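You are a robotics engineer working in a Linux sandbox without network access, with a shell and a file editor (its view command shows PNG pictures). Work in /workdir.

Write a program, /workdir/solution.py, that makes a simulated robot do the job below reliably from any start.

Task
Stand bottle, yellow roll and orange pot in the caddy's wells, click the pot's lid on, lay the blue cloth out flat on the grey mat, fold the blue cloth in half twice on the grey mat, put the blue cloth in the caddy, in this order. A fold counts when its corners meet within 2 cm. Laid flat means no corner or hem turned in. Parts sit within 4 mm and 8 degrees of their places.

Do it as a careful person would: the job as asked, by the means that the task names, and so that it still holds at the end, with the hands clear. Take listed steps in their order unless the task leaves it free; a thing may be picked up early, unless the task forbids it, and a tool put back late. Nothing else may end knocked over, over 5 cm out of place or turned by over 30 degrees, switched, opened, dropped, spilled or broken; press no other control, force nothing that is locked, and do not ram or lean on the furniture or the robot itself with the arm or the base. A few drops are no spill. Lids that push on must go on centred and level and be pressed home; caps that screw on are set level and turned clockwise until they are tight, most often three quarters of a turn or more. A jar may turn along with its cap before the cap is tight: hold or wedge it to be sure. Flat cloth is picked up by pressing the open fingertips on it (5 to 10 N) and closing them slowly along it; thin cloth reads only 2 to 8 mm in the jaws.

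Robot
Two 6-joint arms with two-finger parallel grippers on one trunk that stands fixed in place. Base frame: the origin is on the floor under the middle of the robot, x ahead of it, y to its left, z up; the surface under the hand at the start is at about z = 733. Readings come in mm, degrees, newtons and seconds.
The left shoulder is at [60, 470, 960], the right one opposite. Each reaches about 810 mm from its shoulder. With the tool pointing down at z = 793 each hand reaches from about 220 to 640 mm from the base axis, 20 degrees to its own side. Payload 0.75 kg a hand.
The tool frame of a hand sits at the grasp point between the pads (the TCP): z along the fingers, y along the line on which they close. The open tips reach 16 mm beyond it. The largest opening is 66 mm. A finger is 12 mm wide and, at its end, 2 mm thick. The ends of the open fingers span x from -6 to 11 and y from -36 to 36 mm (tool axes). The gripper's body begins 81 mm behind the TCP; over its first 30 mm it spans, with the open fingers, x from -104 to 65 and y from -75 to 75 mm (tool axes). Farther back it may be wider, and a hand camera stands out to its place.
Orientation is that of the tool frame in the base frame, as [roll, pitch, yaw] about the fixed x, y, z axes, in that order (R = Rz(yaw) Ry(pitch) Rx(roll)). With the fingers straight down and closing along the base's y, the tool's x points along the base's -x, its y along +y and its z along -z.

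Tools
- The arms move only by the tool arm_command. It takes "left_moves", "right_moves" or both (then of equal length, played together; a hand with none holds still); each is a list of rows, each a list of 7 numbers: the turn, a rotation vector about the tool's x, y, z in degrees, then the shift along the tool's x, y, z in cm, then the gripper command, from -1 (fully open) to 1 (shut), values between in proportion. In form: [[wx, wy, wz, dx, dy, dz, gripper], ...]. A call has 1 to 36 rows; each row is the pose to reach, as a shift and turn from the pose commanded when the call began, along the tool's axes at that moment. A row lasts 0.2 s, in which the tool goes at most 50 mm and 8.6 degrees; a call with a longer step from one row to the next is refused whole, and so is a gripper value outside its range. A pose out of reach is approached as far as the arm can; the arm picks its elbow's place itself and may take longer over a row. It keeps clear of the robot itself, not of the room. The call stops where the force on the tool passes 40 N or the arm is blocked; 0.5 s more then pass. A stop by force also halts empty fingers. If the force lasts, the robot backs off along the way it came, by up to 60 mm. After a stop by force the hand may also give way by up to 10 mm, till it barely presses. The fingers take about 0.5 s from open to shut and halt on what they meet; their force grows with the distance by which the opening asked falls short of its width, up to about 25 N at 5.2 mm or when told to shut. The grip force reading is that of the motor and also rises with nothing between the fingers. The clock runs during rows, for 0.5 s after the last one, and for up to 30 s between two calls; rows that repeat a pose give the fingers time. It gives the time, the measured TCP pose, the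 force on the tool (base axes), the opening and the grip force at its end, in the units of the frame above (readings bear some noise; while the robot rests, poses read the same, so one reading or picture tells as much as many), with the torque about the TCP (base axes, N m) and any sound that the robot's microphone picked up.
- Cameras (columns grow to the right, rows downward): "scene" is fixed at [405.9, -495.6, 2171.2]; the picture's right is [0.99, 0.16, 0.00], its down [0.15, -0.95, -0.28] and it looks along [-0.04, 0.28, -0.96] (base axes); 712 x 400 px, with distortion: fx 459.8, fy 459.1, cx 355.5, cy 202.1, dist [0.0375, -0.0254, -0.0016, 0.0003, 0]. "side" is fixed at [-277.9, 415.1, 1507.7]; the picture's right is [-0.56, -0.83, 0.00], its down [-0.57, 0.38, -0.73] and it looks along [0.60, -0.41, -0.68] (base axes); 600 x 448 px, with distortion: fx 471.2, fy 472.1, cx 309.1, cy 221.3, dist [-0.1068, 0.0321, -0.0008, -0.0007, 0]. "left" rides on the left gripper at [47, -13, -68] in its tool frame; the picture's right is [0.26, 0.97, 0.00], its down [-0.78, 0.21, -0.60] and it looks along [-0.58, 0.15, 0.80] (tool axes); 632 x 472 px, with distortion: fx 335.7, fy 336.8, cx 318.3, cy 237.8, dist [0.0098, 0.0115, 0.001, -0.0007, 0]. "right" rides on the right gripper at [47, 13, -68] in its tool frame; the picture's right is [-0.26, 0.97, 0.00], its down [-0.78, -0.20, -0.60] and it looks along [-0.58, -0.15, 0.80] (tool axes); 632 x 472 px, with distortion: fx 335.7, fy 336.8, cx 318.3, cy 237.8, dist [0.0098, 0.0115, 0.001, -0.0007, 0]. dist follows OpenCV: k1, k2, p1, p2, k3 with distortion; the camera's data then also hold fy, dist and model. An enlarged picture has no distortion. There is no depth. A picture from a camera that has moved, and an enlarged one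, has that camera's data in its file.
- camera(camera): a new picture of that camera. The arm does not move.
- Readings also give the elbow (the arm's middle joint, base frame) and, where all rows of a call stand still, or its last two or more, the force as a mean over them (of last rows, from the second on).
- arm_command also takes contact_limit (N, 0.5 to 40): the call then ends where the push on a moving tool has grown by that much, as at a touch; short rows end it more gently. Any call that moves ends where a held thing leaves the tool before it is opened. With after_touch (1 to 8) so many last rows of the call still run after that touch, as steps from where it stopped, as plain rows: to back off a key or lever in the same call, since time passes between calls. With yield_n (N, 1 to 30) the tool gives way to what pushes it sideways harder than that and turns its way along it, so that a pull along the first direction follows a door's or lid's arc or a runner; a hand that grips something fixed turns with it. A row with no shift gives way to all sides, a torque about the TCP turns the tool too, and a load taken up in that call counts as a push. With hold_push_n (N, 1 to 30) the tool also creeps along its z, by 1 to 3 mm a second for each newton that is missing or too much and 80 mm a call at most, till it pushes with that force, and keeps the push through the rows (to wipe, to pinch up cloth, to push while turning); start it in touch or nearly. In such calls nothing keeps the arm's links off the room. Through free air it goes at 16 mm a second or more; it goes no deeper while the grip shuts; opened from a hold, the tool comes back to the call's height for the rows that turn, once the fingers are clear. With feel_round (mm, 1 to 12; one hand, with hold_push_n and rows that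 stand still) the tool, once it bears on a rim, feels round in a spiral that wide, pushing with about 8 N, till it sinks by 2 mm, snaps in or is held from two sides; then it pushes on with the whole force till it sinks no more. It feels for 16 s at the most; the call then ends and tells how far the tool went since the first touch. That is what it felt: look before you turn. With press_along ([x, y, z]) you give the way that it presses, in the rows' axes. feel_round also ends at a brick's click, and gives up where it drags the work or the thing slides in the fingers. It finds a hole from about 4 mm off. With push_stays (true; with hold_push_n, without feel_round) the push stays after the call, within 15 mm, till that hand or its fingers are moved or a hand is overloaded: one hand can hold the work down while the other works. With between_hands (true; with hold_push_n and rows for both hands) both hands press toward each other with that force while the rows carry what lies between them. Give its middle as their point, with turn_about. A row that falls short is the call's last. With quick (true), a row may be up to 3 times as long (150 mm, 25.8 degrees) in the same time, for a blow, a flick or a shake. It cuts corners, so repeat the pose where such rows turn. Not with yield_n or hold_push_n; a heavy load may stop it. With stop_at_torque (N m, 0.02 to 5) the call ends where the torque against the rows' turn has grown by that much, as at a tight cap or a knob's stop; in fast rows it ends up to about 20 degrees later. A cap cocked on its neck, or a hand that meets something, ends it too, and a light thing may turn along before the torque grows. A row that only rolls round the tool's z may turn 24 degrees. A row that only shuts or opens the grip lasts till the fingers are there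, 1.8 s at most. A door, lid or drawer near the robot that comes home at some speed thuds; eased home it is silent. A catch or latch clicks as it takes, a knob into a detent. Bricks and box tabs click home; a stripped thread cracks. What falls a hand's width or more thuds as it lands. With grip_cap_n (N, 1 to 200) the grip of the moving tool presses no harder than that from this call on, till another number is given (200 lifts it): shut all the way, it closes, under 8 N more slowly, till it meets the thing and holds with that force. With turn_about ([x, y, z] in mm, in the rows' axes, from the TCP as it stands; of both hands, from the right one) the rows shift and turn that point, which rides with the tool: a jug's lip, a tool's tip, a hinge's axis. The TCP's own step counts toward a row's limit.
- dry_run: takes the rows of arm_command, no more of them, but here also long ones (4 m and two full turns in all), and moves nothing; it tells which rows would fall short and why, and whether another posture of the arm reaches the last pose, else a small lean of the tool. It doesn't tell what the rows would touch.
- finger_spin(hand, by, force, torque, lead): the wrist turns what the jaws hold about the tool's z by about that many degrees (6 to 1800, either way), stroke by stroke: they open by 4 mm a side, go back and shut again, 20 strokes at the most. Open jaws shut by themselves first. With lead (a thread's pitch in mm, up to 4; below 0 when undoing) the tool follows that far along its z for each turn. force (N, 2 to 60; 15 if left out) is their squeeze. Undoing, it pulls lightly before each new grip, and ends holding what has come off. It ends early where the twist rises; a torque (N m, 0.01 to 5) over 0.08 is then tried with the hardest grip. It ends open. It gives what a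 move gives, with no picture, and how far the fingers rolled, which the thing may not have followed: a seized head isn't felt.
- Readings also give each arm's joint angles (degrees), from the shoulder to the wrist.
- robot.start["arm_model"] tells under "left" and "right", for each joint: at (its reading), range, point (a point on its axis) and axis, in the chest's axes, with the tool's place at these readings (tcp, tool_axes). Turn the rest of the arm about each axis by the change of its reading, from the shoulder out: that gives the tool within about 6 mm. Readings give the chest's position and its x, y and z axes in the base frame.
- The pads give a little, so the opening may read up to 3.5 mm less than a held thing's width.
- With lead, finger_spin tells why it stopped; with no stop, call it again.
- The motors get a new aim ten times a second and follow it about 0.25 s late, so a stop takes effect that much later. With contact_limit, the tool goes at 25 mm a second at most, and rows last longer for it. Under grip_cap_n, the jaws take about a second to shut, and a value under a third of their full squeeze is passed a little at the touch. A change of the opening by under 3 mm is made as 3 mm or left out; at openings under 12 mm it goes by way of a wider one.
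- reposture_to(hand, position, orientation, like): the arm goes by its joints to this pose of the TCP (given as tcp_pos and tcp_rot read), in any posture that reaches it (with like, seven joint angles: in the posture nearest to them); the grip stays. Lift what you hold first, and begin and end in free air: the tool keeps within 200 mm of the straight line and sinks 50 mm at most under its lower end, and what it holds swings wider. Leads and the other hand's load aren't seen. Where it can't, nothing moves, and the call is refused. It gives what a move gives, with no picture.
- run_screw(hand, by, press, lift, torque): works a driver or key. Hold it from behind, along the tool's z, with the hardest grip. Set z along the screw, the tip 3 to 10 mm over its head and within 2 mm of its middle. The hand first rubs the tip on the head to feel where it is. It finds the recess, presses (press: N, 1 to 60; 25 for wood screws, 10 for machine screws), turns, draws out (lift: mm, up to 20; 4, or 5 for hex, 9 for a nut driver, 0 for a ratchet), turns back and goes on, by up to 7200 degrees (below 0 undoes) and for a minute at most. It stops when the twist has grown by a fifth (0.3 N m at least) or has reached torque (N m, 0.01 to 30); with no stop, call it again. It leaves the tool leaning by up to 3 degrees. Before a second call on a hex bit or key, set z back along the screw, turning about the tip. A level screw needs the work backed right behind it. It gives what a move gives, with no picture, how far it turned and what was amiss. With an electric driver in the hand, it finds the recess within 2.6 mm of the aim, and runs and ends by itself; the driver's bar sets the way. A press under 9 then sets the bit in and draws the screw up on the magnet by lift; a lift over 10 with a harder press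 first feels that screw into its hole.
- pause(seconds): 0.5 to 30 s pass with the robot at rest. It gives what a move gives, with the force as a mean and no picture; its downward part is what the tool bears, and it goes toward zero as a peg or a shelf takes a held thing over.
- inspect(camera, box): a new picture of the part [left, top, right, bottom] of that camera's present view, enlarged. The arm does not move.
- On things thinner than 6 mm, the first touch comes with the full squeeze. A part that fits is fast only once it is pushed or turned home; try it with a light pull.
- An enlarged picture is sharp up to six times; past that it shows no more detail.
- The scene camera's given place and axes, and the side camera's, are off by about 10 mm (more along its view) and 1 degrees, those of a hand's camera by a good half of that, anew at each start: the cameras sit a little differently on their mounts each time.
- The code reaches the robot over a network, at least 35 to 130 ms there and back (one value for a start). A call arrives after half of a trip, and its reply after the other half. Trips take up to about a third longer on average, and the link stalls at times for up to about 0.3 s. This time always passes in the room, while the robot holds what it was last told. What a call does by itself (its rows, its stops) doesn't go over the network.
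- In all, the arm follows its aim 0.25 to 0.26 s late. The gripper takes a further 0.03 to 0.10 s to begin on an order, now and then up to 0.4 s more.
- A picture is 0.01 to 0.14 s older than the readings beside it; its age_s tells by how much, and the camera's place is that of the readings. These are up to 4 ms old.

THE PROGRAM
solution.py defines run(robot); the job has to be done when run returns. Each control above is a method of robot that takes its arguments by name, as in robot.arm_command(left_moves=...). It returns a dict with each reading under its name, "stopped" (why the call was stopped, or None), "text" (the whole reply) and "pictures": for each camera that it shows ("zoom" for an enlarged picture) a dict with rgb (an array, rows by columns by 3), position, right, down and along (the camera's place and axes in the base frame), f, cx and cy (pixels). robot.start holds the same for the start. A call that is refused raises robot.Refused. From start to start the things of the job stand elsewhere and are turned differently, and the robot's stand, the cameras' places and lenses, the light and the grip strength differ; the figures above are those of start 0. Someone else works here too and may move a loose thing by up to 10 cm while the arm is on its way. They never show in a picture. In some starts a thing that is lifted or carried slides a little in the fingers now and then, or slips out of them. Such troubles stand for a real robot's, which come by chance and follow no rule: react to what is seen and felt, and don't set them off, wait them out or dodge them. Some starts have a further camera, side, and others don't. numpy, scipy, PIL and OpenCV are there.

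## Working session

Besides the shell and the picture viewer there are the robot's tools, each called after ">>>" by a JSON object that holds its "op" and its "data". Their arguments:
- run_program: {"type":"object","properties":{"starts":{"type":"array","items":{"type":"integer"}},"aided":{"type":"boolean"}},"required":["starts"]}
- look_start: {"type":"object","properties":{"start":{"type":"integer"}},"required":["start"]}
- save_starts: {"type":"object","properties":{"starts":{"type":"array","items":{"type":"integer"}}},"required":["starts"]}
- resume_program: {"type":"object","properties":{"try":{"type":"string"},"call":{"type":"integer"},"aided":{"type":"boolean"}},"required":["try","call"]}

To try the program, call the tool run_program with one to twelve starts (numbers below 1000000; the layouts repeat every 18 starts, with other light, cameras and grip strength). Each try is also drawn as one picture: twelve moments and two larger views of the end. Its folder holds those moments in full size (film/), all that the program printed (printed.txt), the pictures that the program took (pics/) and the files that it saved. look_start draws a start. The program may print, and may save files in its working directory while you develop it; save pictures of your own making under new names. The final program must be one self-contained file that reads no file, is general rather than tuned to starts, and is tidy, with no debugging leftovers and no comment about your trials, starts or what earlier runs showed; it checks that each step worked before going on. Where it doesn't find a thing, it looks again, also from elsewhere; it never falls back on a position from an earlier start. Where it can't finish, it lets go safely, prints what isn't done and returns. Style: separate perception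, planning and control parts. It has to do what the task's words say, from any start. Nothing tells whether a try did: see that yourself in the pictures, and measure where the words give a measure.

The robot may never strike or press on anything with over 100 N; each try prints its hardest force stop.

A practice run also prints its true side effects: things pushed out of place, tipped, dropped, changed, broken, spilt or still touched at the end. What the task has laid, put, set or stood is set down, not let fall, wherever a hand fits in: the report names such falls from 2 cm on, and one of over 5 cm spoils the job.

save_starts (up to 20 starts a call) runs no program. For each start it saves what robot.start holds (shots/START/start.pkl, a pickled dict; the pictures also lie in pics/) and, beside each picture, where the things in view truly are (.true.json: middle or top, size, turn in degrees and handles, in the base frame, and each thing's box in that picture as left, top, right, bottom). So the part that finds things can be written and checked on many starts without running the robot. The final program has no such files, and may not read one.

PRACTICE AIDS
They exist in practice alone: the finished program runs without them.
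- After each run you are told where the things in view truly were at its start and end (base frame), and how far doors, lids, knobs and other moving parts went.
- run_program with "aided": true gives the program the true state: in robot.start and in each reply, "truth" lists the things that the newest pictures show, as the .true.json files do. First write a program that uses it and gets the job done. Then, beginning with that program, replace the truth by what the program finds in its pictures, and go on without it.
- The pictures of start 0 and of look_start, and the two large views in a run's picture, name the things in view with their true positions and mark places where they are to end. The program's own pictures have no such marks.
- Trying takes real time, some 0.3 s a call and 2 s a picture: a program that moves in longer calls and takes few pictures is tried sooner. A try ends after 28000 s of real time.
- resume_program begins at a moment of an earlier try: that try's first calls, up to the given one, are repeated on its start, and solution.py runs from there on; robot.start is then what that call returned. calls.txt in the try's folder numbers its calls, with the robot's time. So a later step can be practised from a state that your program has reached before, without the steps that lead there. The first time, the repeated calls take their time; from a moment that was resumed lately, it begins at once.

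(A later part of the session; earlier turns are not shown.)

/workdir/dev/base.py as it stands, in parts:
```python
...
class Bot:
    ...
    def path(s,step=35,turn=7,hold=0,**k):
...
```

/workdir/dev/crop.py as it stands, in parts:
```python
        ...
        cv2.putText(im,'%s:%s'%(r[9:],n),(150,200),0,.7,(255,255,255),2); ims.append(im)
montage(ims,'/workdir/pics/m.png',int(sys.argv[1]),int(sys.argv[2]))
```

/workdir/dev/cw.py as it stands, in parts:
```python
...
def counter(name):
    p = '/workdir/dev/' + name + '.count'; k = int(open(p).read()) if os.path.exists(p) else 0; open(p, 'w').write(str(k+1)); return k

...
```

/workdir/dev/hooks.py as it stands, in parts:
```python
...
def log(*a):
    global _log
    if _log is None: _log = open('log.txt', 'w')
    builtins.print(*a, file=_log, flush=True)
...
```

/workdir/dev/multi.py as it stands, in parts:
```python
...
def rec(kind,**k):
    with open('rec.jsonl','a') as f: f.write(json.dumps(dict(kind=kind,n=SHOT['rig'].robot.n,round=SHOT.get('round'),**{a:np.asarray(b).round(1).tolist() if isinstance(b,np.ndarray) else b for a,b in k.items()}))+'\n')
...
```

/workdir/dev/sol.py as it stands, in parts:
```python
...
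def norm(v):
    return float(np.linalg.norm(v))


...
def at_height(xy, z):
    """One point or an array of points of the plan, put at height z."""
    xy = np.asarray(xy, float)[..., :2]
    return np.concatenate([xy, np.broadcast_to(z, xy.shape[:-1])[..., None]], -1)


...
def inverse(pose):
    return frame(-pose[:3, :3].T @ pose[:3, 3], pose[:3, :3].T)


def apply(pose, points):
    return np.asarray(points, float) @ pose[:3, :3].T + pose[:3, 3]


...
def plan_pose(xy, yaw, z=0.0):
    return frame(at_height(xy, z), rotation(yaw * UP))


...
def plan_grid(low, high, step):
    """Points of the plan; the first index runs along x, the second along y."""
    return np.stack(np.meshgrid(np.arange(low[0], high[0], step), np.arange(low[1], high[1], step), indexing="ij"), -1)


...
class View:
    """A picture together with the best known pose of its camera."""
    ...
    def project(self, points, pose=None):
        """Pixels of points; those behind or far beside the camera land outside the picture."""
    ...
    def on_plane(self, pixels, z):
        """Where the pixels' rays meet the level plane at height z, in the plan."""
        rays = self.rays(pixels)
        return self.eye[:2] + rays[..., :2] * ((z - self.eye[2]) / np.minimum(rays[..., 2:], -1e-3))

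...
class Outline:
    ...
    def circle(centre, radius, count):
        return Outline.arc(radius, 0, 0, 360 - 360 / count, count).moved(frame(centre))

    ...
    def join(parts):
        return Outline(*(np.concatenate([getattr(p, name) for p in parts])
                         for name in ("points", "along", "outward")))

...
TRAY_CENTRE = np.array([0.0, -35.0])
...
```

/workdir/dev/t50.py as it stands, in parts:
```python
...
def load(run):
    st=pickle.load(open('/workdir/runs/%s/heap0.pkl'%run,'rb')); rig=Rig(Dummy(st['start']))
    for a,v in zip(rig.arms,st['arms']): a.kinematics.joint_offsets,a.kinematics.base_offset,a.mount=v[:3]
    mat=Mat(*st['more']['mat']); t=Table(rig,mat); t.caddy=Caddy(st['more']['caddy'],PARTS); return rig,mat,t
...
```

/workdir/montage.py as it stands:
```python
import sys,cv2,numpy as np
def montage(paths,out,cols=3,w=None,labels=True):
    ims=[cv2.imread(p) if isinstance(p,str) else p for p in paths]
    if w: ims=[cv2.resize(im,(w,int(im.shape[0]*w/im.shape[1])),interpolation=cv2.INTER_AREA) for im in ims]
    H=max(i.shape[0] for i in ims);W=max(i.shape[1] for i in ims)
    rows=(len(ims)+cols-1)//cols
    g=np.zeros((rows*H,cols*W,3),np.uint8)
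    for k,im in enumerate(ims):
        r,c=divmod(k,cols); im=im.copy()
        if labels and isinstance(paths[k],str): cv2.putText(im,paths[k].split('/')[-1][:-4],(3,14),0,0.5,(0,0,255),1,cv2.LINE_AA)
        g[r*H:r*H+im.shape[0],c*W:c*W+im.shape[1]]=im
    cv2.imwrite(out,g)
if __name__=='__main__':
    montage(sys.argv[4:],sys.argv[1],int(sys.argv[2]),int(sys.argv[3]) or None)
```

>>> {"op": "run_program", "data": {"starts": [48,49,50,51,52,53,54,55,56,57,58,59], "aided": true}}

```text
start 48: the program ran to its end; ended at 2003 s after 1376 calls; force stops 1, the hardest at 52 N; side effects: none; picture: runs/106_start48/film.png
truly, at the start (base frame, mm): caddy middle [421.0, -360.0, 745.0], turned -75.0 degrees; small cleaner bottle middle [366.0, 288.0, 782.0], turned 15.0 degrees; bag roll middle [270.0, 418.0, 772.0], turned -174.0 degrees; shard pot middle [427.0, 373.0, 760.0], turned -156.0 degrees; shard pot lid middle [283.0, 350.0, 743.0], turned 128.0 degrees; blue cloth middle [524.0, 239.0, 746.0], its own corners [[559.0, 332.0, 731.0], [518.0, 248.0, 731.0], [443.0, 137.0, 734.0], [461.0, 286.0, 750.0]], 28% lying open; grey mat top [425.0, -21.0, 733.0], turned -90.0 degrees; caddy top [387.0, -369.0, 734.0], turned -75.0 degrees
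truly, at the end (base frame, mm): caddy middle [426.0, -360.0, 745.0], turned -75.0 degrees; small cleaner bottle middle [503.0, -265.0, 786.0], turned -128.0 degrees; bag roll middle [541.0, -409.0, 776.0], turned -60.0 degrees; shard pot middle [523.0, -340.0, 764.0], turned -55.0 degrees; shard pot lid middle [523.0, -340.0, 801.0], turned -88.0 degrees; blue cloth middle [441.0, 52.0, 736.0], its own corners [[288.0, 87.0, 734.0], [571.0, 153.0, 737.0], [562.0, 139.0, 740.0], [289.0, 87.0, 741.0]], 51% lying open; grey mat top [425.0, -21.0, 733.0], turned -90.0 degrees; caddy top [392.0, -369.0, 734.0], turned -75.0 degrees
truly, parts that move: white order box left lid wing turns from 90 (shut) to 0 (open) degrees: 0 at the start, 0 to 0 on the way, 0 at the end; white order box left back ear turns from 90 (shut) to 0 (open) degrees: 0 at the start, 0 to 0 on the way, 0 at the end; white order box left side turns from 90 (shut) to 0 (open) degrees: 0 at the start, 0 to 0 on the way, 0 at the end; white order box lid flap turns from 90 (shut) to 0 (open) degrees: 0 at the start, 0 to 0 on the way, 0 at the end; white order box left front ear turns from 90 (shut) to 0 (open) degrees: -0 at the start, -0 to -0 on the way, -0 at the end; white order box back wall turns from 90 (shut) to 0 (open) degrees: -0 at the start, -0 to -0 on the way, -0 at the end

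start 49: the program ran to its end; ended at 1659 s after 1097 calls; force stops 0; side effects: none; picture: runs/106_start49/film.png
truly, at the start (base frame, mm): caddy middle [367.0, -350.0, 745.0], turned -179.0 degrees; small cleaner bottle middle [335.0, 206.0, 782.0], turned 89.0 degrees; bag roll middle [407.0, 223.0, 772.0], turned -158.0 degrees; shard pot middle [366.0, 388.0, 760.0], turned 128.0 degrees; shard pot lid middle [480.0, 304.0, 743.0], turned 0.0 degrees; blue cloth middle [635.0, 285.0, 748.0], its own corners [[626.0, 377.0, 731.0], [619.0, 287.0, 731.0], [605.0, 153.0, 736.0], [661.0, 191.0, 746.0]], 19% lying open; grey mat top [475.0, -21.0, 733.0], turned -90.0 degrees; caddy top [367.0, -315.0, 734.0], turned -179.0 degrees
truly, at the end (base frame, mm): caddy middle [367.0, -350.0, 745.0], turned -180.0 degrees; small cleaner bottle middle [439.0, -448.0, 786.0], turned -139.0 degrees; bag roll middle [291.0, -449.0, 776.0], turned -128.0 degrees; shard pot middle [362.0, -448.0, 764.0], turned 148.0 degrees; shard pot lid middle [362.0, -448.0, 801.0], turned 67.0 degrees; blue cloth middle [497.0, -36.0, 740.0], its own corners [[405.0, -65.0, 741.0], [496.0, -212.0, 749.0], [365.0, 3.0, 734.0], [551.0, 146.0, 745.0]], 48% lying open; grey mat top [475.0, -21.0, 733.0], turned -90.0 degrees; caddy top [367.0, -315.0, 734.0], turned -180.0 degrees
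truly, parts that move: white order box left lid wing turns from 90 (shut) to 0 (open) degrees: 0 at the start, 0 to 0 on the way, 0 at the end; white order box left back ear turns from 90 (shut) to 0 (open) degrees: 0 at the start, 0 to 0 on the way, 0 at the end; white order box lid flap turns from 90 (shut) to 0 (open) degrees: 0 at the start, 0 to 0 on the way, 0 at the end; white order box left side turns from 90 (shut) to 0 (open) degrees: 0 at the start, 0 to 0 on the way, 0 at the end; white order box lid turns from 90 (shut) to 0 (open) degrees: -0 at the start, -0 to -0 on the way, -0 at the end; white order box back wall turns from 90 (shut) to 0 (open) degrees: -0 at the start, -0 to -0 on the way, -0 at the end

start 50: the program ran to its end; ended at 1721 s after 1201 calls; force stops 0; side effects: none; picture: runs/106_start50/film.png
truly, at the start (base frame, mm): caddy middle [502.0, -390.0, 745.0], turned 112.0 degrees; small cleaner bottle middle [355.0, 399.0, 782.0], turned -153.0 degrees; bag roll middle [497.0, 408.0, 772.0], turned 64.0 degrees; shard pot middle [370.0, 284.0, 760.0], turned -77.0 degrees; shard pot lid middle [461.0, 327.0, 743.0], turned 178.0 degrees; blue cloth middle [643.0, 356.0, 749.0], its own corners [[686.0, 414.0, 731.0], [633.0, 357.0, 731.0], [536.0, 268.0, 731.0], [578.0, 379.0, 731.0]], 21% lying open; grey mat top [475.0, 29.0, 733.0], turned -90.0 degrees; caddy top [535.0, -377.0, 734.0], turned 112.0 degrees
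truly, at the end (base frame, mm): caddy middle [502.0, -391.0, 745.0], turned 112.0 degrees; small cleaner bottle middle [438.0, -494.0, 786.0], turned -100.0 degrees; bag roll middle [382.0, -356.0, 776.0], turned 24.0 degrees; shard pot middle [408.0, -423.0, 764.0], turned -117.0 degrees; shard pot lid middle [408.0, -423.0, 801.0], turned -173.0 degrees; blue cloth middle [446.0, 64.0, 737.0], its own corners [[580.0, 125.0, 742.0], [586.0, 125.0, 740.0], [312.0, 146.0, 735.0], [320.0, 143.0, 737.0]], 48% lying open; grey mat top [475.0, 29.0, 733.0], turned -90.0 degrees; caddy top [534.0, -377.0, 734.0], turned 112.0 degrees; blue tablet carton middle [268.0, -555.0, 738.0], turned 3.0 degrees
truly, parts that move: white order box left back ear turns from 90 (shut) to 0 (open) degrees: 0 at the start, 0 to 0 on the way, 0 at the end; white order box left lid wing turns from 90 (shut) to 0 (open) degrees: 0 at the start, 0 to 0 on the way, 0 at the end; white order box left side turns from 90 (shut) to 0 (open) degrees: 0 at the start, 0 to 0 on the way, 0 at the end; white order box lid turns from 90 (shut) to 0 (open) degrees: -0 at the start, -0 to -0 on the way, -0 at the end; white order box back wall turns from 90 (shut) to 0 (open) degrees: -0 at the start, -0 to -0 on the way, -0 at the end; white order box lid flap turns from 90 (shut) to 0 (open) degrees: 0 at the start, 0 to 0 on the way, 0 at the end

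start 51: the program ran to its end; ended at 1621 s after 1037 calls; force stops 0; side effects: none; picture: runs/106_start51/film.png
truly, at the start (base frame, mm): caddy middle [454.0, -316.0, 745.0], turned 87.0 degrees; small cleaner bottle middle [465.0, 293.0, 782.0], turned -159.0 degrees; bag roll middle [429.0, 400.0, 772.0], turned 109.0 degrees; shard pot middle [322.0, 249.0, 760.0], turned 179.0 degrees; shard pot lid middle [305.0, 368.0, 743.0], turned -161.0 degrees; blue cloth middle [629.0, 305.0, 749.0], its own corners [[660.0, 393.0, 731.0], [663.0, 305.0, 731.0], [549.0, 184.0, 734.0], [699.0, 300.0, 727.0]], 27% lying open; grey mat top [475.0, 29.0, 733.0], turned -90.0 degrees; caddy top [489.0, -318.0, 734.0], turned 87.0 degrees
truly, at the end (base frame, mm): caddy middle [453.0, -316.0, 745.0], turned 87.0 degrees; small cleaner bottle middle [351.0, -383.0, 786.0], turned -116.0 degrees; bag roll middle [358.0, -235.0, 776.0], turned 40.0 degrees; shard pot middle [355.0, -306.0, 764.0], turned 110.0 degrees; shard pot lid middle [355.0, -306.0, 801.0], turned -178.0 degrees; blue cloth middle [461.0, 38.0, 735.0], its own corners [[604.0, 192.0, 734.0], [587.0, -76.0, 742.0], [323.0, -116.0, 734.0], [321.0, 165.0, 743.0]], 97% lying open; grey mat top [475.0, 29.0, 733.0], turned -90.0 degrees; caddy top [488.0, -318.0, 734.0], turned 87.0 degrees
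truly, parts that move: white order box left back ear turns from 90 (shut) to 0 (open) degrees: 0 at the start, 0 to 0 on the way, 0 at the end; white order box left side turns from 90 (shut) to 0 (open) degrees: 0 at the start, 0 to 0 on the way, 0 at the end; white order box left lid wing turns from 90 (shut) to 0 (open) degrees: 0 at the start, 0 to 0 on the way, 0 at the end; white order box left front ear turns from 90 (shut) to 0 (open) degrees: -0 at the start, -0 to -0 on the way, -0 at the end; white order box back wall turns from 90 (shut) to 0 (open) degrees: -0 at the start, -0 to -0 on the way, -0 at the end; white order box lid turns from 90 (shut) to 0 (open) degrees: -0 at the start, -0 to -0 on the way, -0 at the end; white order box lid flap turns from 90 (shut) to 0 (open) degrees: 0 at the start, 0 to 0 on the way, 0 at the end

start 52: the program ran to its end; ended at 1897 s after 1279 calls; force stops 0; side effects: none; picture: runs/106_start52/film.png
truly, at the start (base frame, mm): caddy middle [539.0, -390.0, 745.0], turned -38.0 degrees; small cleaner bottle middle [439.0, 229.0, 782.0], turned -101.0 degrees; bag roll middle [396.0, 352.0, 772.0], turned 169.0 degrees; shard pot middle [520.0, 227.0, 760.0], turned 165.0 degrees; shard pot lid middle [538.0, 377.0, 743.0], turned -108.0 degrees; blue cloth middle [658.0, 261.0, 746.0], its own corners [[670.0, 343.0, 731.0], [669.0, 266.0, 731.0], [624.0, 120.0, 734.0], [626.0, 245.0, 745.0]], 21% lying open; grey mat top [525.0, -21.0, 733.0], turned -90.0 degrees; caddy top [518.0, -417.0, 734.0], turned -38.0 degrees
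truly, at the end (base frame, mm): caddy middle [539.0, -390.0, 745.0], turned -38.0 degrees; small cleaner bottle middle [544.0, -269.0, 786.0], turned 143.0 degrees; bag roll middle [660.0, -361.0, 776.0], turned -161.0 degrees; shard pot middle [605.0, -318.0, 764.0], turned -67.0 degrees; shard pot lid middle [605.0, -318.0, 801.0], turned -47.0 degrees; blue cloth middle [504.0, -2.0, 736.0], its own corners [[358.0, -48.0, 734.0], [362.0, -33.0, 749.0], [625.0, -101.0, 736.0], [633.0, -99.0, 737.0]], 49% lying open; grey mat top [525.0, -21.0, 733.0], turned -90.0 degrees; caddy top [518.0, -417.0, 734.0], turned -38.0 degrees
truly, parts that move: white order box left lid wing turns from 90 (shut) to 0 (open) degrees: 0 at the start, 0 to 0 on the way, 0 at the end; white order box left back ear turns from 90 (shut) to 0 (open) degrees: 0 at the start, 0 to 0 on the way, 0 at the end; white order box left side turns from 90 (shut) to 0 (open) degrees: 0 at the start, 0 to 0 on the way, 0 at the end; white order box lid flap turns from 90 (shut) to 0 (open) degrees: 0 at the start, 0 to 0 on the way, 0 at the end; white order box lid turns from 90 (shut) to 0 (open) degrees: -0 at the start, -0 to -0 on the way, -0 at the end; white order box back wall turns from 90 (shut) to 0 (open) degrees: -0 at the start, -0 to -0 on the way, -0 at the end

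start 53: the program ran to its end; ended at 1765 s after 1262 calls; force stops 3, the hardest at 40 N; side effects: none; picture: runs/106_start53/film.png
truly, at the start (base frame, mm): caddy middle [466.0, -299.0, 745.0], turned -92.0 degrees; small cleaner bottle middle [450.0, 348.0, 782.0], turned 142.0 degrees; bag roll middle [281.0, 288.0, 772.0], turned -129.0 degrees; shard pot middle [349.0, 327.0, 760.0], turned -105.0 degrees; shard pot lid middle [318.0, 415.0, 743.0], turned 44.0 degrees; blue cloth middle [646.0, 386.0, 749.0], its own corners [[656.0, 463.0, 731.0], [650.0, 381.0, 731.0], [634.0, 233.0, 731.0], [694.0, 382.0, 768.0]], 21% lying open; grey mat top [475.0, 29.0, 733.0], turned -90.0 degrees; caddy top [431.0, -298.0, 734.0], turned -92.0 degrees
truly, at the end (base frame, mm): caddy middle [461.0, -300.0, 745.0], turned -93.0 degrees; small cleaner bottle middle [562.0, -235.0, 786.0], turned -141.0 degrees; bag roll middle [553.0, -382.0, 776.0], turned -39.0 degrees; shard pot middle [558.0, -312.0, 764.0], turned -21.0 degrees; shard pot lid middle [558.0, -312.0, 801.0], turned 179.0 degrees; blue cloth middle [471.0, 46.0, 738.0], its own corners [[608.0, 171.0, 734.0], [562.0, -111.0, 735.0], [458.0, -90.0, 738.0], [411.0, 181.0, 738.0]], 65% lying open; grey mat top [475.0, 29.0, 733.0], turned -90.0 degrees; caddy top [426.0, -298.0, 734.0], turned -93.0 degrees; green tablet carton middle [128.0, -555.0, 738.0], turned -2.0 degrees; blue tablet carton middle [268.0, -555.0, 738.0], turned 3.0 degrees
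truly, parts that move: white order box left lid wing turns from 90 (shut) to 0 (open) degrees: 0 at the start, 0 to 0 on the way, 0 at the end; white order box left back ear turns from 90 (shut) to 0 (open) degrees: 0 at the start, 0 to 0 on the way, 0 at the end; white order box left side turns from 90 (shut) to 0 (open) degrees: 0 at the start, 0 to 0 on the way, 0 at the end; white order box lid flap turns from 90 (shut) to 0 (open) degrees: 0 at the start, 0 to 0 on the way, 0 at the end; white order box left front ear turns from 90 (shut) to 0 (open) degrees: -0 at the start, -0 to -0 on the way, -0 at the end; white order box lid turns from 90 (shut) to 0 (open) degrees: -0 at the start, -0 to -0 on the way, -0 at the end

start 54: the program ran to its end; ended at 2076 s after 1381 calls; force stops 0; side effects: none; picture: runs/106_start54/film.png
truly, at the start (base frame, mm): caddy middle [440.0, -356.0, 745.0], turned -39.0 degrees; small cleaner bottle middle [367.0, 453.0, 782.0], turned 39.0 degrees; bag roll middle [440.0, 281.0, 772.0], turned -80.0 degrees; shard pot middle [304.0, 262.0, 760.0], turned 79.0 degrees; shard pot lid middle [317.0, 370.0, 743.0], turned 5.0 degrees; blue cloth middle [590.0, 281.0, 747.0], its own corners [[586.0, 360.0, 731.0], [590.0, 276.0, 731.0], [605.0, 131.0, 734.0], [511.0, 255.0, 731.0]], 25% lying open; grey mat top [425.0, 29.0, 733.0], turned -90.0 degrees; caddy top [418.0, -383.0, 734.0], turned -39.0 degrees
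truly, at the end (base frame, mm): caddy middle [441.0, -356.0, 745.0], turned -39.0 degrees; small cleaner bottle middle [447.0, -235.0, 786.0], turned -98.0 degrees; bag roll middle [563.0, -328.0, 776.0], turned 21.0 degrees; shard pot middle [507.0, -284.0, 764.0], turned 158.0 degrees; shard pot lid middle [507.0, -284.0, 801.0], turned -160.0 degrees; blue cloth middle [438.0, 24.0, 736.0], its own corners [[568.0, 102.0, 747.0], [566.0, 101.0, 734.0], [296.0, 88.0, 739.0], [302.0, 82.0, 751.0]], 50% lying open; grey mat top [425.0, 29.0, 733.0], turned -90.0 degrees; caddy top [419.0, -383.0, 734.0], turned -39.0 degrees; blue tablet carton middle [218.0, -555.0, 738.0], turned 3.0 degrees
truly, parts that move: white order box lid flap turns from 90 (shut) to 0 (open) degrees: 0 at the start, 0 to 0 on the way, 0 at the end; white order box left back ear turns from 90 (shut) to 0 (open) degrees: 0 at the start, 0 to 0 on the way, 0 at the end; white order box lid turns from 90 (shut) to 0 (open) degrees: -0 at the start, -0 to -0 on the way, -0 at the end; white order box left side turns from 90 (shut) to 0 (open) degrees: 0 at the start, 0 to 0 on the way, 0 at the end; white order box back wall turns from 90 (shut) to 0 (open) degrees: -0 at the start, -0 to -0 on the way, -0 at the end

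start 55: the program ran to its end; ended at 1581 s after 1155 calls; force stops 0; side effects: none; picture: runs/106_start55/film.png
truly, at the start (base frame, mm): caddy middle [464.0, -336.0, 745.0], turned 50.0 degrees; small cleaner bottle middle [307.0, 428.0, 782.0], turned 63.0 degrees; bag roll middle [372.0, 295.0, 772.0], turned 105.0 degrees; shard pot middle [396.0, 380.0, 760.0], turned -47.0 degrees; shard pot lid middle [486.0, 284.0, 743.0], turned 111.0 degrees; blue cloth middle [630.0, 314.0, 751.0], its own corners [[656.0, 418.0, 731.0], [650.0, 329.0, 731.0], [580.0, 196.0, 734.0], [553.0, 328.0, 731.0]], 26% lying open; grey mat top [475.0, 29.0, 733.0], turned -90.0 degrees; caddy top [491.0, -358.0, 734.0], turned 50.0 degrees
truly, at the end (base frame, mm): caddy middle [462.0, -332.0, 745.0], turned 50.0 degrees; small cleaner bottle middle [341.0, -322.0, 786.0], turned -18.0 degrees; bag roll middle [438.0, -211.0, 776.0], turned -11.0 degrees; shard pot middle [391.0, -263.0, 764.0], turned -151.0 degrees; shard pot lid middle [391.0, -263.0, 801.0], turned 30.0 degrees; blue cloth middle [431.0, -2.0, 738.0], its own corners [[503.0, 53.0, 736.0], [502.0, 59.0, 736.0], [483.0, 69.0, 739.0], [521.0, 53.0, 738.0]], 27% lying open; grey mat top [475.0, 29.0, 733.0], turned -90.0 degrees; caddy top [489.0, -355.0, 734.0], turned 50.0 degrees; blue tablet carton middle [268.0, -555.0, 738.0], turned 3.0 degrees
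truly, parts that move: white order box left back ear turns from 90 (shut) to 0 (open) degrees: 0 at the start, 0 to 0 on the way, 0 at the end; white order box left lid wing turns from 90 (shut) to 0 (open) degrees: 0 at the start, 0 to 0 on the way, 0 at the end; white order box lid turns from 90 (shut) to 0 (open) degrees: -0 at the start, -0 to -0 on the way, -0 at the end; white order box back wall turns from 90 (shut) to 0 (open) degrees: -0 at the start, -0 to -0 on the way, -0 at the end; white order box lid flap turns from 90 (shut) to 0 (open) degrees: 0 at the start, 0 to 0 on the way, 0 at the end; white order box front wall turns from 90 (shut) to 0 (open) degrees: -0 at the start, -0 to -0 on the way, -0 at the end; white order box left side turns from 90 (shut) to 0 (open) degrees: 0 at the start, 0 to 0 on the way, 0 at the end

start 56: the program ran to its end; ended at 1517 s after 1027 calls; force stops 0; side effects: none; picture: runs/106_start56/film.png
truly, at the start (base frame, mm): caddy middle [476.0, -285.0, 745.0], turned 93.0 degrees; small cleaner bottle middle [351.0, 305.0, 782.0], turned 11.0 degrees; bag roll middle [495.0, 275.0, 772.0], turned 150.0 degrees; shard pot middle [299.0, 460.0, 760.0], turned 9.0 degrees; shard pot lid middle [477.0, 379.0, 743.0], turned 96.0 degrees; blue cloth middle [643.0, 373.0, 747.0], its own corners [[682.0, 446.0, 731.0], [636.0, 381.0, 731.0], [554.0, 298.0, 731.0], [687.0, 349.0, 731.0]], 20% lying open; grey mat top [475.0, 29.0, 733.0], turned -90.0 degrees; caddy top [511.0, -283.0, 734.0], turned 93.0 degrees
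truly, at the end (base frame, mm): caddy middle [476.0, -283.0, 745.0], turned 93.0 degrees; small cleaner bottle middle [381.0, -358.0, 786.0], turned 51.0 degrees; bag roll middle [375.0, -210.0, 776.0], turned 84.0 degrees; shard pot middle [377.0, -282.0, 764.0], turned -46.0 degrees; shard pot lid middle [377.0, -282.0, 801.0], turned 92.0 degrees; blue cloth middle [497.0, -299.0, 739.0], its own corners [[566.0, -243.0, 736.0], [585.0, -234.0, 735.0], [574.0, -231.0, 743.0], [553.0, -233.0, 735.0]], 28% lying open; grey mat top [475.0, 29.0, 733.0], turned -90.0 degrees; caddy top [511.0, -282.0, 734.0], turned 93.0 degrees; blue tablet carton middle [268.0, -555.0, 738.0], turned 3.0 degrees
truly, parts that move: white order box left back ear turns from 90 (shut) to 0 (open) degrees: 0 at the start, 0 to 0 on the way, 0 at the end; white order box left lid wing turns from 90 (shut) to 0 (open) degrees: 0 at the start, 0 to 0 on the way, 0 at the end; white order box left side turns from 90 (shut) to 0 (open) degrees: 0 at the start, 0 to 0 on the way, 0 at the end; white order box lid turns from 90 (shut) to 0 (open) degrees: -0 at the start, -0 to -0 on the way, -0 at the end; white order box back wall turns from 90 (shut) to 0 (open) degrees: -0 at the start, -0 to -0 on the way, -0 at the end; white order box lid flap turns from 90 (shut) to 0 (open) degrees: 0 at the start, 0 to 0 on the way, 0 at the end

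start 57: the program ran to its end; ended at 1498 s after 1106 calls; force stops 0; side effects: none; picture: runs/106_start57/film.png
truly, at the start (base frame, mm): caddy middle [462.0, -341.0, 745.0], turned -133.0 degrees; small cleaner bottle middle [471.0, 261.0, 782.0], turned -78.0 degrees; bag roll middle [298.0, 237.0, 772.0], turned 122.0 degrees; shard pot middle [369.0, 391.0, 760.0], turned -113.0 degrees; shard pot lid middle [316.0, 305.0, 743.0], turned 77.0 degrees; blue cloth middle [629.0, 347.0, 747.0], its own corners [[653.0, 430.0, 731.0], [608.0, 376.0, 731.0], [589.0, 213.0, 734.0], [548.0, 328.0, 731.0]], 23% lying open; grey mat top [475.0, 29.0, 733.0], turned -90.0 degrees; caddy top [437.0, -317.0, 734.0], turned -133.0 degrees
truly, at the end (base frame, mm): caddy middle [464.0, -338.0, 745.0], turned -133.0 degrees; small cleaner bottle middle [584.0, -353.0, 786.0], turned 42.0 degrees; bag roll middle [483.0, -461.0, 776.0], turned -172.0 degrees; shard pot middle [532.0, -410.0, 764.0], turned -70.0 degrees; shard pot lid middle [532.0, -410.0, 801.0], turned 179.0 degrees; blue cloth middle [390.0, -202.0, 762.0], its own corners [[414.0, -281.0, 736.0], [402.0, -219.0, 748.0], [399.0, -111.0, 737.0], [437.0, -206.0, 735.0]], 21% lying open; grey mat top [475.0, 29.0, 733.0], turned -90.0 degrees; caddy top [438.0, -315.0, 734.0], turned -133.0 degrees
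truly, parts that move: white order box left lid wing turns from 90 (shut) to 0 (open) degrees: 0 at the start, 0 to 0 on the way, 0 at the end; white order box lid flap turns from 90 (shut) to 0 (open) degrees: 0 at the start, 0 to 0 on the way, 0 at the end; white order box lid turns from 90 (shut) to 0 (open) degrees: -0 at the start, -0 to -0 on the way, -0 at the end; white order box left back ear turns from 90 (shut) to 0 (open) degrees: 0 at the start, 0 to 0 on the way, 0 at the end; white order box left side turns from 90 (shut) to 0 (open) degrees: 0 at the start, 0 to 0 on the way, 0 at the end

start 58: the program ran to its end; ended at 1669 s after 1161 calls; force stops 0; side effects: none; picture: runs/106_start58/film.png
truly, at the start (base frame, mm): caddy middle [445.0, -421.0, 745.0], turned 124.0 degrees; small cleaner bottle middle [378.0, 152.0, 782.0], turned -74.0 degrees; bag roll middle [413.0, 332.0, 772.0], turned -99.0 degrees; shard pot middle [305.0, 357.0, 760.0], turned 19.0 degrees; shard pot lid middle [272.0, 181.0, 743.0], turned -93.0 degrees; blue cloth middle [563.0, 232.0, 749.0], its own corners [[578.0, 329.0, 731.0], [577.0, 238.0, 731.0], [502.0, 91.0, 734.0], [646.0, 225.0, 732.0]], 27% lying open; grey mat top [425.0, -71.0, 733.0], turned -90.0 degrees; caddy top [474.0, -402.0, 734.0], turned 124.0 degrees
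truly, at the end (base frame, mm): caddy middle [445.0, -421.0, 745.0], turned 124.0 degrees; small cleaner bottle middle [404.0, -535.0, 786.0], turned -3.0 degrees; bag roll middle [321.0, -412.0, 776.0], turned -117.0 degrees; shard pot middle [362.0, -471.0, 764.0], turned -17.0 degrees; shard pot lid middle [362.0, -471.0, 801.0], turned -78.0 degrees; blue cloth middle [438.0, -19.0, 737.0], its own corners [[582.0, -71.0, 743.0], [576.0, -81.0, 738.0], [304.0, -103.0, 734.0], [315.0, -95.0, 751.0]], 50% lying open; grey mat top [425.0, -71.0, 733.0], turned -90.0 degrees; caddy top [474.0, -402.0, 734.0], turned 124.0 degrees
truly, parts that move: white order box left lid wing turns from 90 (shut) to 0 (open) degrees: 0 at the start, 0 to 0 on the way, 0 at the end; white order box left back ear turns from 90 (shut) to 0 (open) degrees: 0 at the start, 0 to 0 on the way, 0 at the end; white order box lid flap turns from 90 (shut) to 0 (open) degrees: 0 at the start, 0 to 0 on the way, 0 at the end; white order box left side turns from 90 (shut) to 0 (open) degrees: 0 at the start, 0 to 0 on the way, 0 at the end; white order box lid turns from 90 (shut) to 0 (open) degrees: -0 at the start, -0 to -0 on the way, -0 at the end; white order box left front ear turns from 90 (shut) to 0 (open) degrees: -0 at the start, -0 to -0 on the way, -0 at the end

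start 59: the program ran to its end; ended at 2126 s after 1450 calls; force stops 0; side effects: none; picture: runs/106_start59/film.png
truly, at the start (base frame, mm): caddy middle [443.0, -340.0, 745.0], turned -152.0 degrees; small cleaner bottle middle [368.0, 323.0, 782.0], turned 13.0 degrees; bag roll middle [274.0, 260.0, 772.0], turned -113.0 degrees; shard pot middle [481.0, 295.0, 760.0], turned 32.0 degrees; shard pot lid middle [417.0, 432.0, 743.0], turned 141.0 degrees; blue cloth middle [602.0, 363.0, 748.0], its own corners [[628.0, 449.0, 731.0], [596.0, 362.0, 731.0], [563.0, 220.0, 731.0], [532.0, 391.0, 733.0]], 24% lying open; grey mat top [475.0, 29.0, 733.0], turned -90.0 degrees; caddy top [426.0, -309.0, 734.0], turned -152.0 degrees
truly, at the end (base frame, mm): caddy middle [442.0, -341.0, 745.0], turned -152.0 degrees; small cleaner bottle middle [550.0, -395.0, 786.0], turned 141.0 degrees; bag roll middle [419.0, -464.0, 776.0], turned -65.0 degrees; shard pot middle [482.0, -431.0, 764.0], turned 64.0 degrees; shard pot lid middle [482.0, -431.0, 801.0], turned -135.0 degrees; blue cloth middle [462.0, 33.0, 737.0], its own corners [[324.0, 99.0, 737.0], [336.0, 86.0, 742.0], [594.0, 109.0, 739.0], [591.0, 112.0, 737.0]], 49% lying open; grey mat top [475.0, 29.0, 733.0], turned -90.0 degrees; caddy top [426.0, -310.0, 734.0], turned -152.0 degrees; blue tablet carton middle [268.0, -555.0, 738.0], turned 3.0 degrees
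truly, parts that move: white order box left lid wing turns from 90 (shut) to 0 (open) degrees: 0 at the start, 0 to 0 on the way, 0 at the end; white order box left back ear turns from 90 (shut) to 0 (open) degrees: 0 at the start, 0 to 0 on the way, 0 at the end; white order box lid flap turns from 90 (shut) to 0 (open) degrees: 0 at the start, 0 to 0 on the way, 0 at the end; white order box lid turns from 90 (shut) to 0 (open) degrees: -0 at the start, -0 to -0 on the way, -0 at the end; white order box left side turns from 90 (shut) to 0 (open) degrees: 0 at the start, 0 to 0 on the way, 0 at the end; white order box left front ear turns from 90 (shut) to 0 (open) degrees: -0 at the start, -0 to -0 on the way, -0 at the end; white order box back wall turns from 90 (shut) to 0 (open) degrees: -0 at the start, -0 to -0 on the way, -0 at the end
```

```bash
cd /workdir; cat > dev/ms.py <<'E'
# ms.py RUN : one line per round of a multi batch
import sys,re,glob
for d in sorted(glob.glob('/workdir/runs/%s_start*'%sys.argv[1]),key=lambda d:int(d.split('start')[1])):
    o=[d.split('start')[1]]; last=''
    for l in open(d+'/log.txt'):
        l=l.strip()
        if l.startswith('saved heap'): o.append('\n   '+l.split()[4]+':')
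        elif l.startswith('LOOK'): m=re.search(r'spread (\S+)',l); last=m.group(1)[1:] if m else '??'
        elif l.startswith('.plan_comb'): o.append(last+'C')
        elif l.startswith('.plan '): k=l.split()[1]; o.append(last+{'side':'S+' if '[1' in l or '[ 1' in l else 'S-','slant':'sl','tip':'t','fetch':'f'}[k])
        elif l.startswith('.pinch') and re.search(r'-> (3\d|4\d|9)\.',l): o[-1]+='x'
        elif l.startswith('saved flat'): o.append('|%s|'%l.split()[4])
        elif l.startswith('RESULT'): w=l.split(); o.append('%s=%s%s'%(w[1][-1] if w[1][0]=='f' else w[1][0],w[2],'' if 'True' in l else '?'))
        elif l.startswith('OPTION'): o.append('o'+l.split()[1])
        elif l.startswith('.cloth_share') and o[-1][0]=='o': o[-1]+='-' if float(l.split()[1])>.3 else '+'
        elif 'LOST' in l: o[-1]+='!'
        elif '[text]' in l: o[-1]+='R' if 'out of reach' in l else '' if 'left the tool' in l else 'F' if 'force' in l else ''
        elif 'Stopped' in l: o.append(l[:60])
    print(' '.join(o))
E
python3 dev/ms.py 106
```

```text
48F 
   411: .27t .36t .38t .53sl .62S+ .84S-x .83S- .96C .95sl .60S+ .99C |582| 1=25 t=24 o0- o0- o2- o0-x o4+ 2=154 
   699: .24t .28t .43tx .43t .45t .37slRRRx .37sl .54S+x .56S+x .56S+x .57t .49slx .48sl .70S+ |928| 1=22 t=22 o0+ 2=20 s=39? 
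   1012: .26f .45t .48t .55t .52sl .64S+ .99S+ .98C .99C .99S+x |1173| 1=19 t=18
49 
   386: .19t .32sl .28S+ .99C .99S- |470| 1=11 t=11 o2+ 2=18 s=28? 
   552: .25fx .25f .39t .38tx .38sl .56sl .41t .36sl .80S- .99C .99S- .99C |735| 1=20? t=21? o3- o1- o1+ 2=20 s=14 
   838: .25f .43t .31slRRRx .31slx .31t .42tx .42tx .42tx .42t .31t .37t .29tx .29t .45slRRRRR .41t .54sl 1096 Stopped: the cloth could not be laid flat. Not in the c
50 
   407: .20tx .20t .39tx .39t .43sl .70S+x .71S+x .71S+ |533| 1=14 t=13 o1+ 2=15 s=15? 
   630: .26t .37t .38t .50sl .69S+ .99S- .99S+ .98C .99S- |775| 1=10? t=11? o1+ 2=25? s=28 
   879: .27fRRRx .27f .44t .41tx .42t .45sl .66S+ .99C .98C |1015| 1=11 t=10
51 
   363: .25t .40sl .80S- .00C .00S- .00C .00S+ .99C .00C .00S- |518| 1=4 t=4 o2+ 2=58? 
   579: .29t .21tx .21t .40sl .82S- .99C |666| 1=5 t=3 o4- o2 o1- o1+ 2=9 s=30 
   775: .26f .43t .39slx .39slx .39sl .44sl .44S+ .45sl .48slx .48sl .48t .40t .33t .44t .45sl .63S+ 1036 Stopped: the cloth could not be laid flat. Not in the c
52RRRRR 
   420: .20t .38sl .98C .98S- .00C |493| 1=21 t=22 o2+ 2=17RRRRR s=28? 
   578: .13f .37t .38t .49sl .39sl .38t .41sl .58S+!! .99C .99C .99C .98C .98S+ .00C .99S+x |810| 1=21 t=20 o1- o0- o3- o0-x o3+ 2=17RRRRR s=33? 
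   942: .14f!! .51tx .51t .38tx .38tx .37t .33tx .33tx .34t .54t .43sl .53S+ .00S- |1138| 1=20 t=20
53 
   646: .21t .35tx .36slx .35t .43sl .66S+ .90S- |757| 1=13 t=13 o3+ 2=23 s=80? 
   845: .21f .36t .42slRRR .45slx .47slx .47sl .55S+ .00C |973| 1=10 t=10 o3- o1- o1- o3-x o0+ 2=17 s=38? 
   1103: .28f .42t .39t .33t .64S+ .86S- .99C .99S- |1233|FFF 1=197?
54 
   426: .24tRRRx .23t .37t .35slx .35sl .78S- |534| 1=9 t=6 o3+ 2=15 s=16 
   640: .24f .36tx .36t .48t .43sl .43S+ .44sl .40tx .41tx .41t .42sl .70S+ .99C .99S- |867| 1=11 t=11 o3+ 2=32? s=47 
   974: .27f .33t .33t .55sl .63S+ .86S- .98C .98C .99S+ .00C .00S+x .01S+! |1166| 1=14 t=13
55 
   551: .24t .52t .36slx .35sl .63S+x .63S+ .94S-x .94C .96S- .98C .98S+ .97C .97S- |753| 1=8 t=8 o2- o2- o1+ 2=15 s=43? 
   854: .19fx .19f .39t .43sl .40sl .39t .36t .48sl .56S+ .53sl .46sl .81S- .00C |1071| 1=8 t=8? o3+ 2=41?
56 
   370: .18t .49sl .41sl .41t .38tx .37tx .38sl .47S+ .34sl .37S+ .40sl .39sl .61S+ |600| 1=11 t=10 o1+ 2=18 s=20 
   687: .24f .21t .29t .34sl .28slx .29sl .36S+ .95C .94S+x .95S+ .98C .98S+ |888| 1=23 t=22 o1- o3- o4+ 2=23? s=32
57 
   393: .23tx .23tx .23t .48sl .51S+ .00C |480|x 1=8 t=8 o4- o1- o1- o0-x 
   577: .48t .36t .39t .44sl .64S+ .00C .00C .99S-x .95S- |711| 1=7 t=6 o3+ 2=9 s=19 
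   812: .24fRRRRRRRRRR .22fRRRRRRRRR .22fRRRRRRRRRRRR .24fRRRRRRRRRxR .24fRRRRRRRRR .10fRRRRRRRRR .20fRRRRRRRRRR .21fRRRRRRRRRRxR .11fRRRRRRRRRR .20fRRRRRRRRRxR .19fRRRRRRRRR .14fRRRRRRRRRxR .15fRRRRRRRRRRxR .15fRRRRRRRRRxR .15fRRRRRRRRRxR .15fRRRRRRRRRR 1105 Stopped: the cloth could not be laid flat. Not in the cR
58 
   412: .27t .28sl .48S+x .50sl .38t .49sl .48sl .62S+ .00S- |566| 1=10 t=9 o2- o0+ 2=18? s=39? 
   668: .27f .36t .42slx .42sl .52S+ .84S- .99S- |784| 1=26 
   806: .50t!! .20t .44t .49slx .53slx .52t .34sl .53S+ .98C .98S- |969| 1=25 t=25
59 
   434: .22tx .23tx .23t .38tx .37tx .36t .30tx .30t .38slx .39slx .40sl .65S+ .98C .98S- |652| 1=11 t=12 o3- o3+ 2=26 s=38? 
   748: .14f .34tx .34t .44t .46t .52sl .77S- .99C .99S- .99C .98S+ .98C .99C .98S- |942| 1=7 t=7 o4+ 2=13 s=64? 
   1023: .28f .51t .47slx .49sl .69S+ .97C .97S+ .98C .99S+x .97C .98S+ .97C .98S+x .96C .97S+ |1244| 1=20 t=20
```

```bash
cd /workdir && cat > dev/rec.py <<'E'
import json,glob,sys,numpy as np,itertools
sys.path.insert(0,'/workdir/dev')
from sol import *
np.set_printoptions(precision=0,suppress=True,linewidth=220)
def rounds(run):
    for d in sorted(glob.glob('/workdir/runs/%s_start*'%run),key=lambda d:int(d.split('start')[1])):
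        R={}
        for l in open(d+'/rec.jsonl'):
            r=json.loads(l); r={k:np.array(v) if isinstance(v,list) else v for k,v in r.items()}; R.setdefault(r['round'],{}).setdefault(r['kind'],[]).append(r)
        for k,v in R.items(): yield d,d.split('start')[1]+'.%s'%k,v
gap=lambda C:max(norm(a-b) for a,b in itertools.combinations(C,2))
I=lambda x:str(np.round(x).astype(int).tolist()).replace(' ','')
E
cat > dev/a1.py <<'E'
from rec import *
for d,n,R in rounds(sys.argv[1]):
    if 'stowed' not in R: continue
    s=R['stowed'][0]; c=apply(s['caddy'],at_height(TRAY_CENTRE,0)); h=R.get('hanging',[None])[0]
    if not h: print(n,'no hang'); continue
    F=inverse(plan_pose(c[:2],h['way'],734)); i=R['in'][0]
    print(n,s['view'],'e%d sw%d pl%d'%(s['end'],h['sway'],h['plean']),'op',h['open'],'rm%d'%h['room'],'gaps',I([gap(R['fold2'][0]['C']),gap(h['C']),gap(i['C']),gap(s['C'])]),'hang',I(apply(F,h['C'].mean(0))-apply(F,h['tips'])),'hl',I(F[:2,:2]@h['lean']),'tips',I(apply(F,i['tips'])),'end',I(apply(F,s['C'])))
E
cd dev; python3 a1.py 106; cd ..; python3 - <<'E'
import sys; sys.path.insert(0,'/workdir/dev'); sys.path.insert(0,'/workdir')
from rec import *
from montage import montage
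ims=[]
for d,n,R in rounds('106'):
    if 'stowed' in R:
        s=R['stowed'][0]; import pickle; v=pickle.load(open(d+'/v_%s.view'%s['view'],'rb')); im=cv2.imread(d+'/v_%s.png'%s['view']); V=View.__new__(View); V.__dict__.update(v)
        P=plan_grid((-125,-160),(125,90),.9); px=V.project(apply(s['caddy'],at_height(P,10))).astype(np.float32); o=cv2.remap(im,px[...,0],px[...,1],cv2.INTER_CUBIC)[::-1,::-1].copy()
        for q in s['C']:
            q=apply(inverse(s['caddy']),at_height(V.on_plane(V.project(q),740)[:2],740)); cv2.circle(o,(int((90-q[1])/.9),int((125-q[0])/.9)),2,(0,0,255),-1)
        cv2.putText(o,'%s %d>%d'%(n,gap(R['fold2'][0]['C']),gap(s['C'])),(4,18),0,.6,(0,255,255),2); ims.append(o)
montage(ims,'pics/m.png',7,0)
E
```

```text
48.1 1012 e0 sw0 pl0 op 3.6 rm8 gaps [20,36,39,39] hang [27,1,-174] hl [1,1] tips [97,0,14] end [[-66,10,1],[-61,-22,8],[-63,-1,10],[-52,16,3]]
49.0 552 e0 sw35 pl0 op 5.0 rm7 gaps [18,28,30,28] hang [11,-23,-177] hl [0,-1] tips [96,-1,10] end [[-77,19,1],[-73,2,1],[-69,30,4],[-76,30,2]]
49.1 838 e0 sw35 pl0 op 3.6 rm7 gaps [20,29,16,14] hang [19,-4,-171] hl [0,-1] tips [95,0,12] end [[-64,32,7],[-69,35,2],[-65,33,3],[-77,34,1]]
50.0 no hang
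50.1 879 e0 sw35 pl0 op 3.5 rm7 gaps [26,30,28,28] hang [17,2,-175] hl [-9,9] tips [94,0,4] end [[-74,17,6],[-77,45,5],[-85,30,6],[-85,26,4]]
51.1 775 e1 sw35 pl24 op 4.2 rm8 gaps [9,17,31,30] hang [13,41,-176] hl [-10,1] tips [95,-1,14] end [[-81,19,13],[-77,2,11],[-80,17,7],[-70,31,9]]
52.0 578 e0 sw35 pl0 op 4.1 rm5 gaps [16,23,28,28] hang [20,-46,-170] hl [2,0] tips [74,10,36] end [[48,-77,1],[62,-61,2],[38,-75,3],[35,-62,3]]
52.1 942 e0 sw35 pl0 op 4.1 rm5 gaps [17,19,35,34] hang [9,-44,-173] hl [2,0] tips [76,8,37] end [[22,-77,3],[29,-65,1],[53,-80,10],[20,-80,6]]
53.0 845 e1 sw35 pl12 op 3.0 rm8 gaps [23,37,81,80] hang [15,57,-170] hl [1,1] tips [98,-1,9] end [[-75,56,7],[-77,23,3],[-73,0,17],[-54,77,12]]
53.1 1103 e0 sw35 pl0 op 3.3 rm7 gaps [17,33,38,38] hang [9,-35,-173] hl [0,0] tips [96,3,8] end [[-85,-18,5],[-87,11,5],[-68,16,3],[-70,1,3]]
54.0 640 e1 sw35 pl12 op 3.7 rm8 gaps [15,24,16,16] hang [2,52,-174] hl [2,1] tips [97,-2,15] end [[-75,22,10],[-65,24,1],[-74,12,4],[-76,17,10]]
54.1 974 e1 sw0 pl32 op 3.0 rm7 gaps [32,47,46,47] hang [6,55,-175] hl [2,0] tips [96,1,14] end [[-54,20,2],[-82,-3,1],[-79,6,15],[-48,30,3]]
55.0 854 e1 sw35 pl20 op 3.0 rm8 gaps [15,44,42,43] hang [17,35,-175] hl [-15,-4] tips [97,-2,15] end [[-68,33,1],[-72,45,8],[-80,37,17],[-59,74,8]]
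56.0 687 e1 sw0 pl4 op 3.2 rm8 gaps [18,28,19,20] hang [-35,12,-168] hl [-19,5] tips [95,-2,9] end [[-72,-5,1],[-80,-14,1],[-80,-8,3],[-81,5,5]]
56.1 1024 e0 sw35 pl0 op 4.1 rm8 gaps [23,24,32,32] hang [13,-12,-176] hl [-22,8] tips [96,-2,9] end [[-66,14,2],[-85,22,1],[-80,12,9],[-64,-2,1]]
57.1 812 e0 sw0 pl0 op 3.1 rm7 gaps [9,17,18,19] hang [14,11,-170] hl [0,-1] tips [95,0,9] end [[-66,38,10],[-67,42,10],[-66,46,5],[-72,28,10]]
58.0 668 e0 sw0 pl0 op 3.0 rm8 gaps [18,37,40,39] hang [12,-21,-175] hl [-1,0] tips [98,0,13] end [[-66,-4,6],[-71,0,13],[-67,-37,4],[-66,-38,3]]
59.0 748 e1 sw0 pl20 op 2.9 rm8 gaps [26,33,39,38] hang [-12,58,-167] hl [0,1] tips [95,-1,7] end [[-42,108,48],[-34,110,48],[-38,120,53],[-33,87,34]]
59.1 1023 e1 sw35 pl12 op 3.5 rm8 gaps [13,56,63,64] hang [8,15,-183] hl [0,1] tips [95,2,7] end [[-67,-1,17],[-71,-62,6],[-77,-52,7],[-59,0,11]]
```

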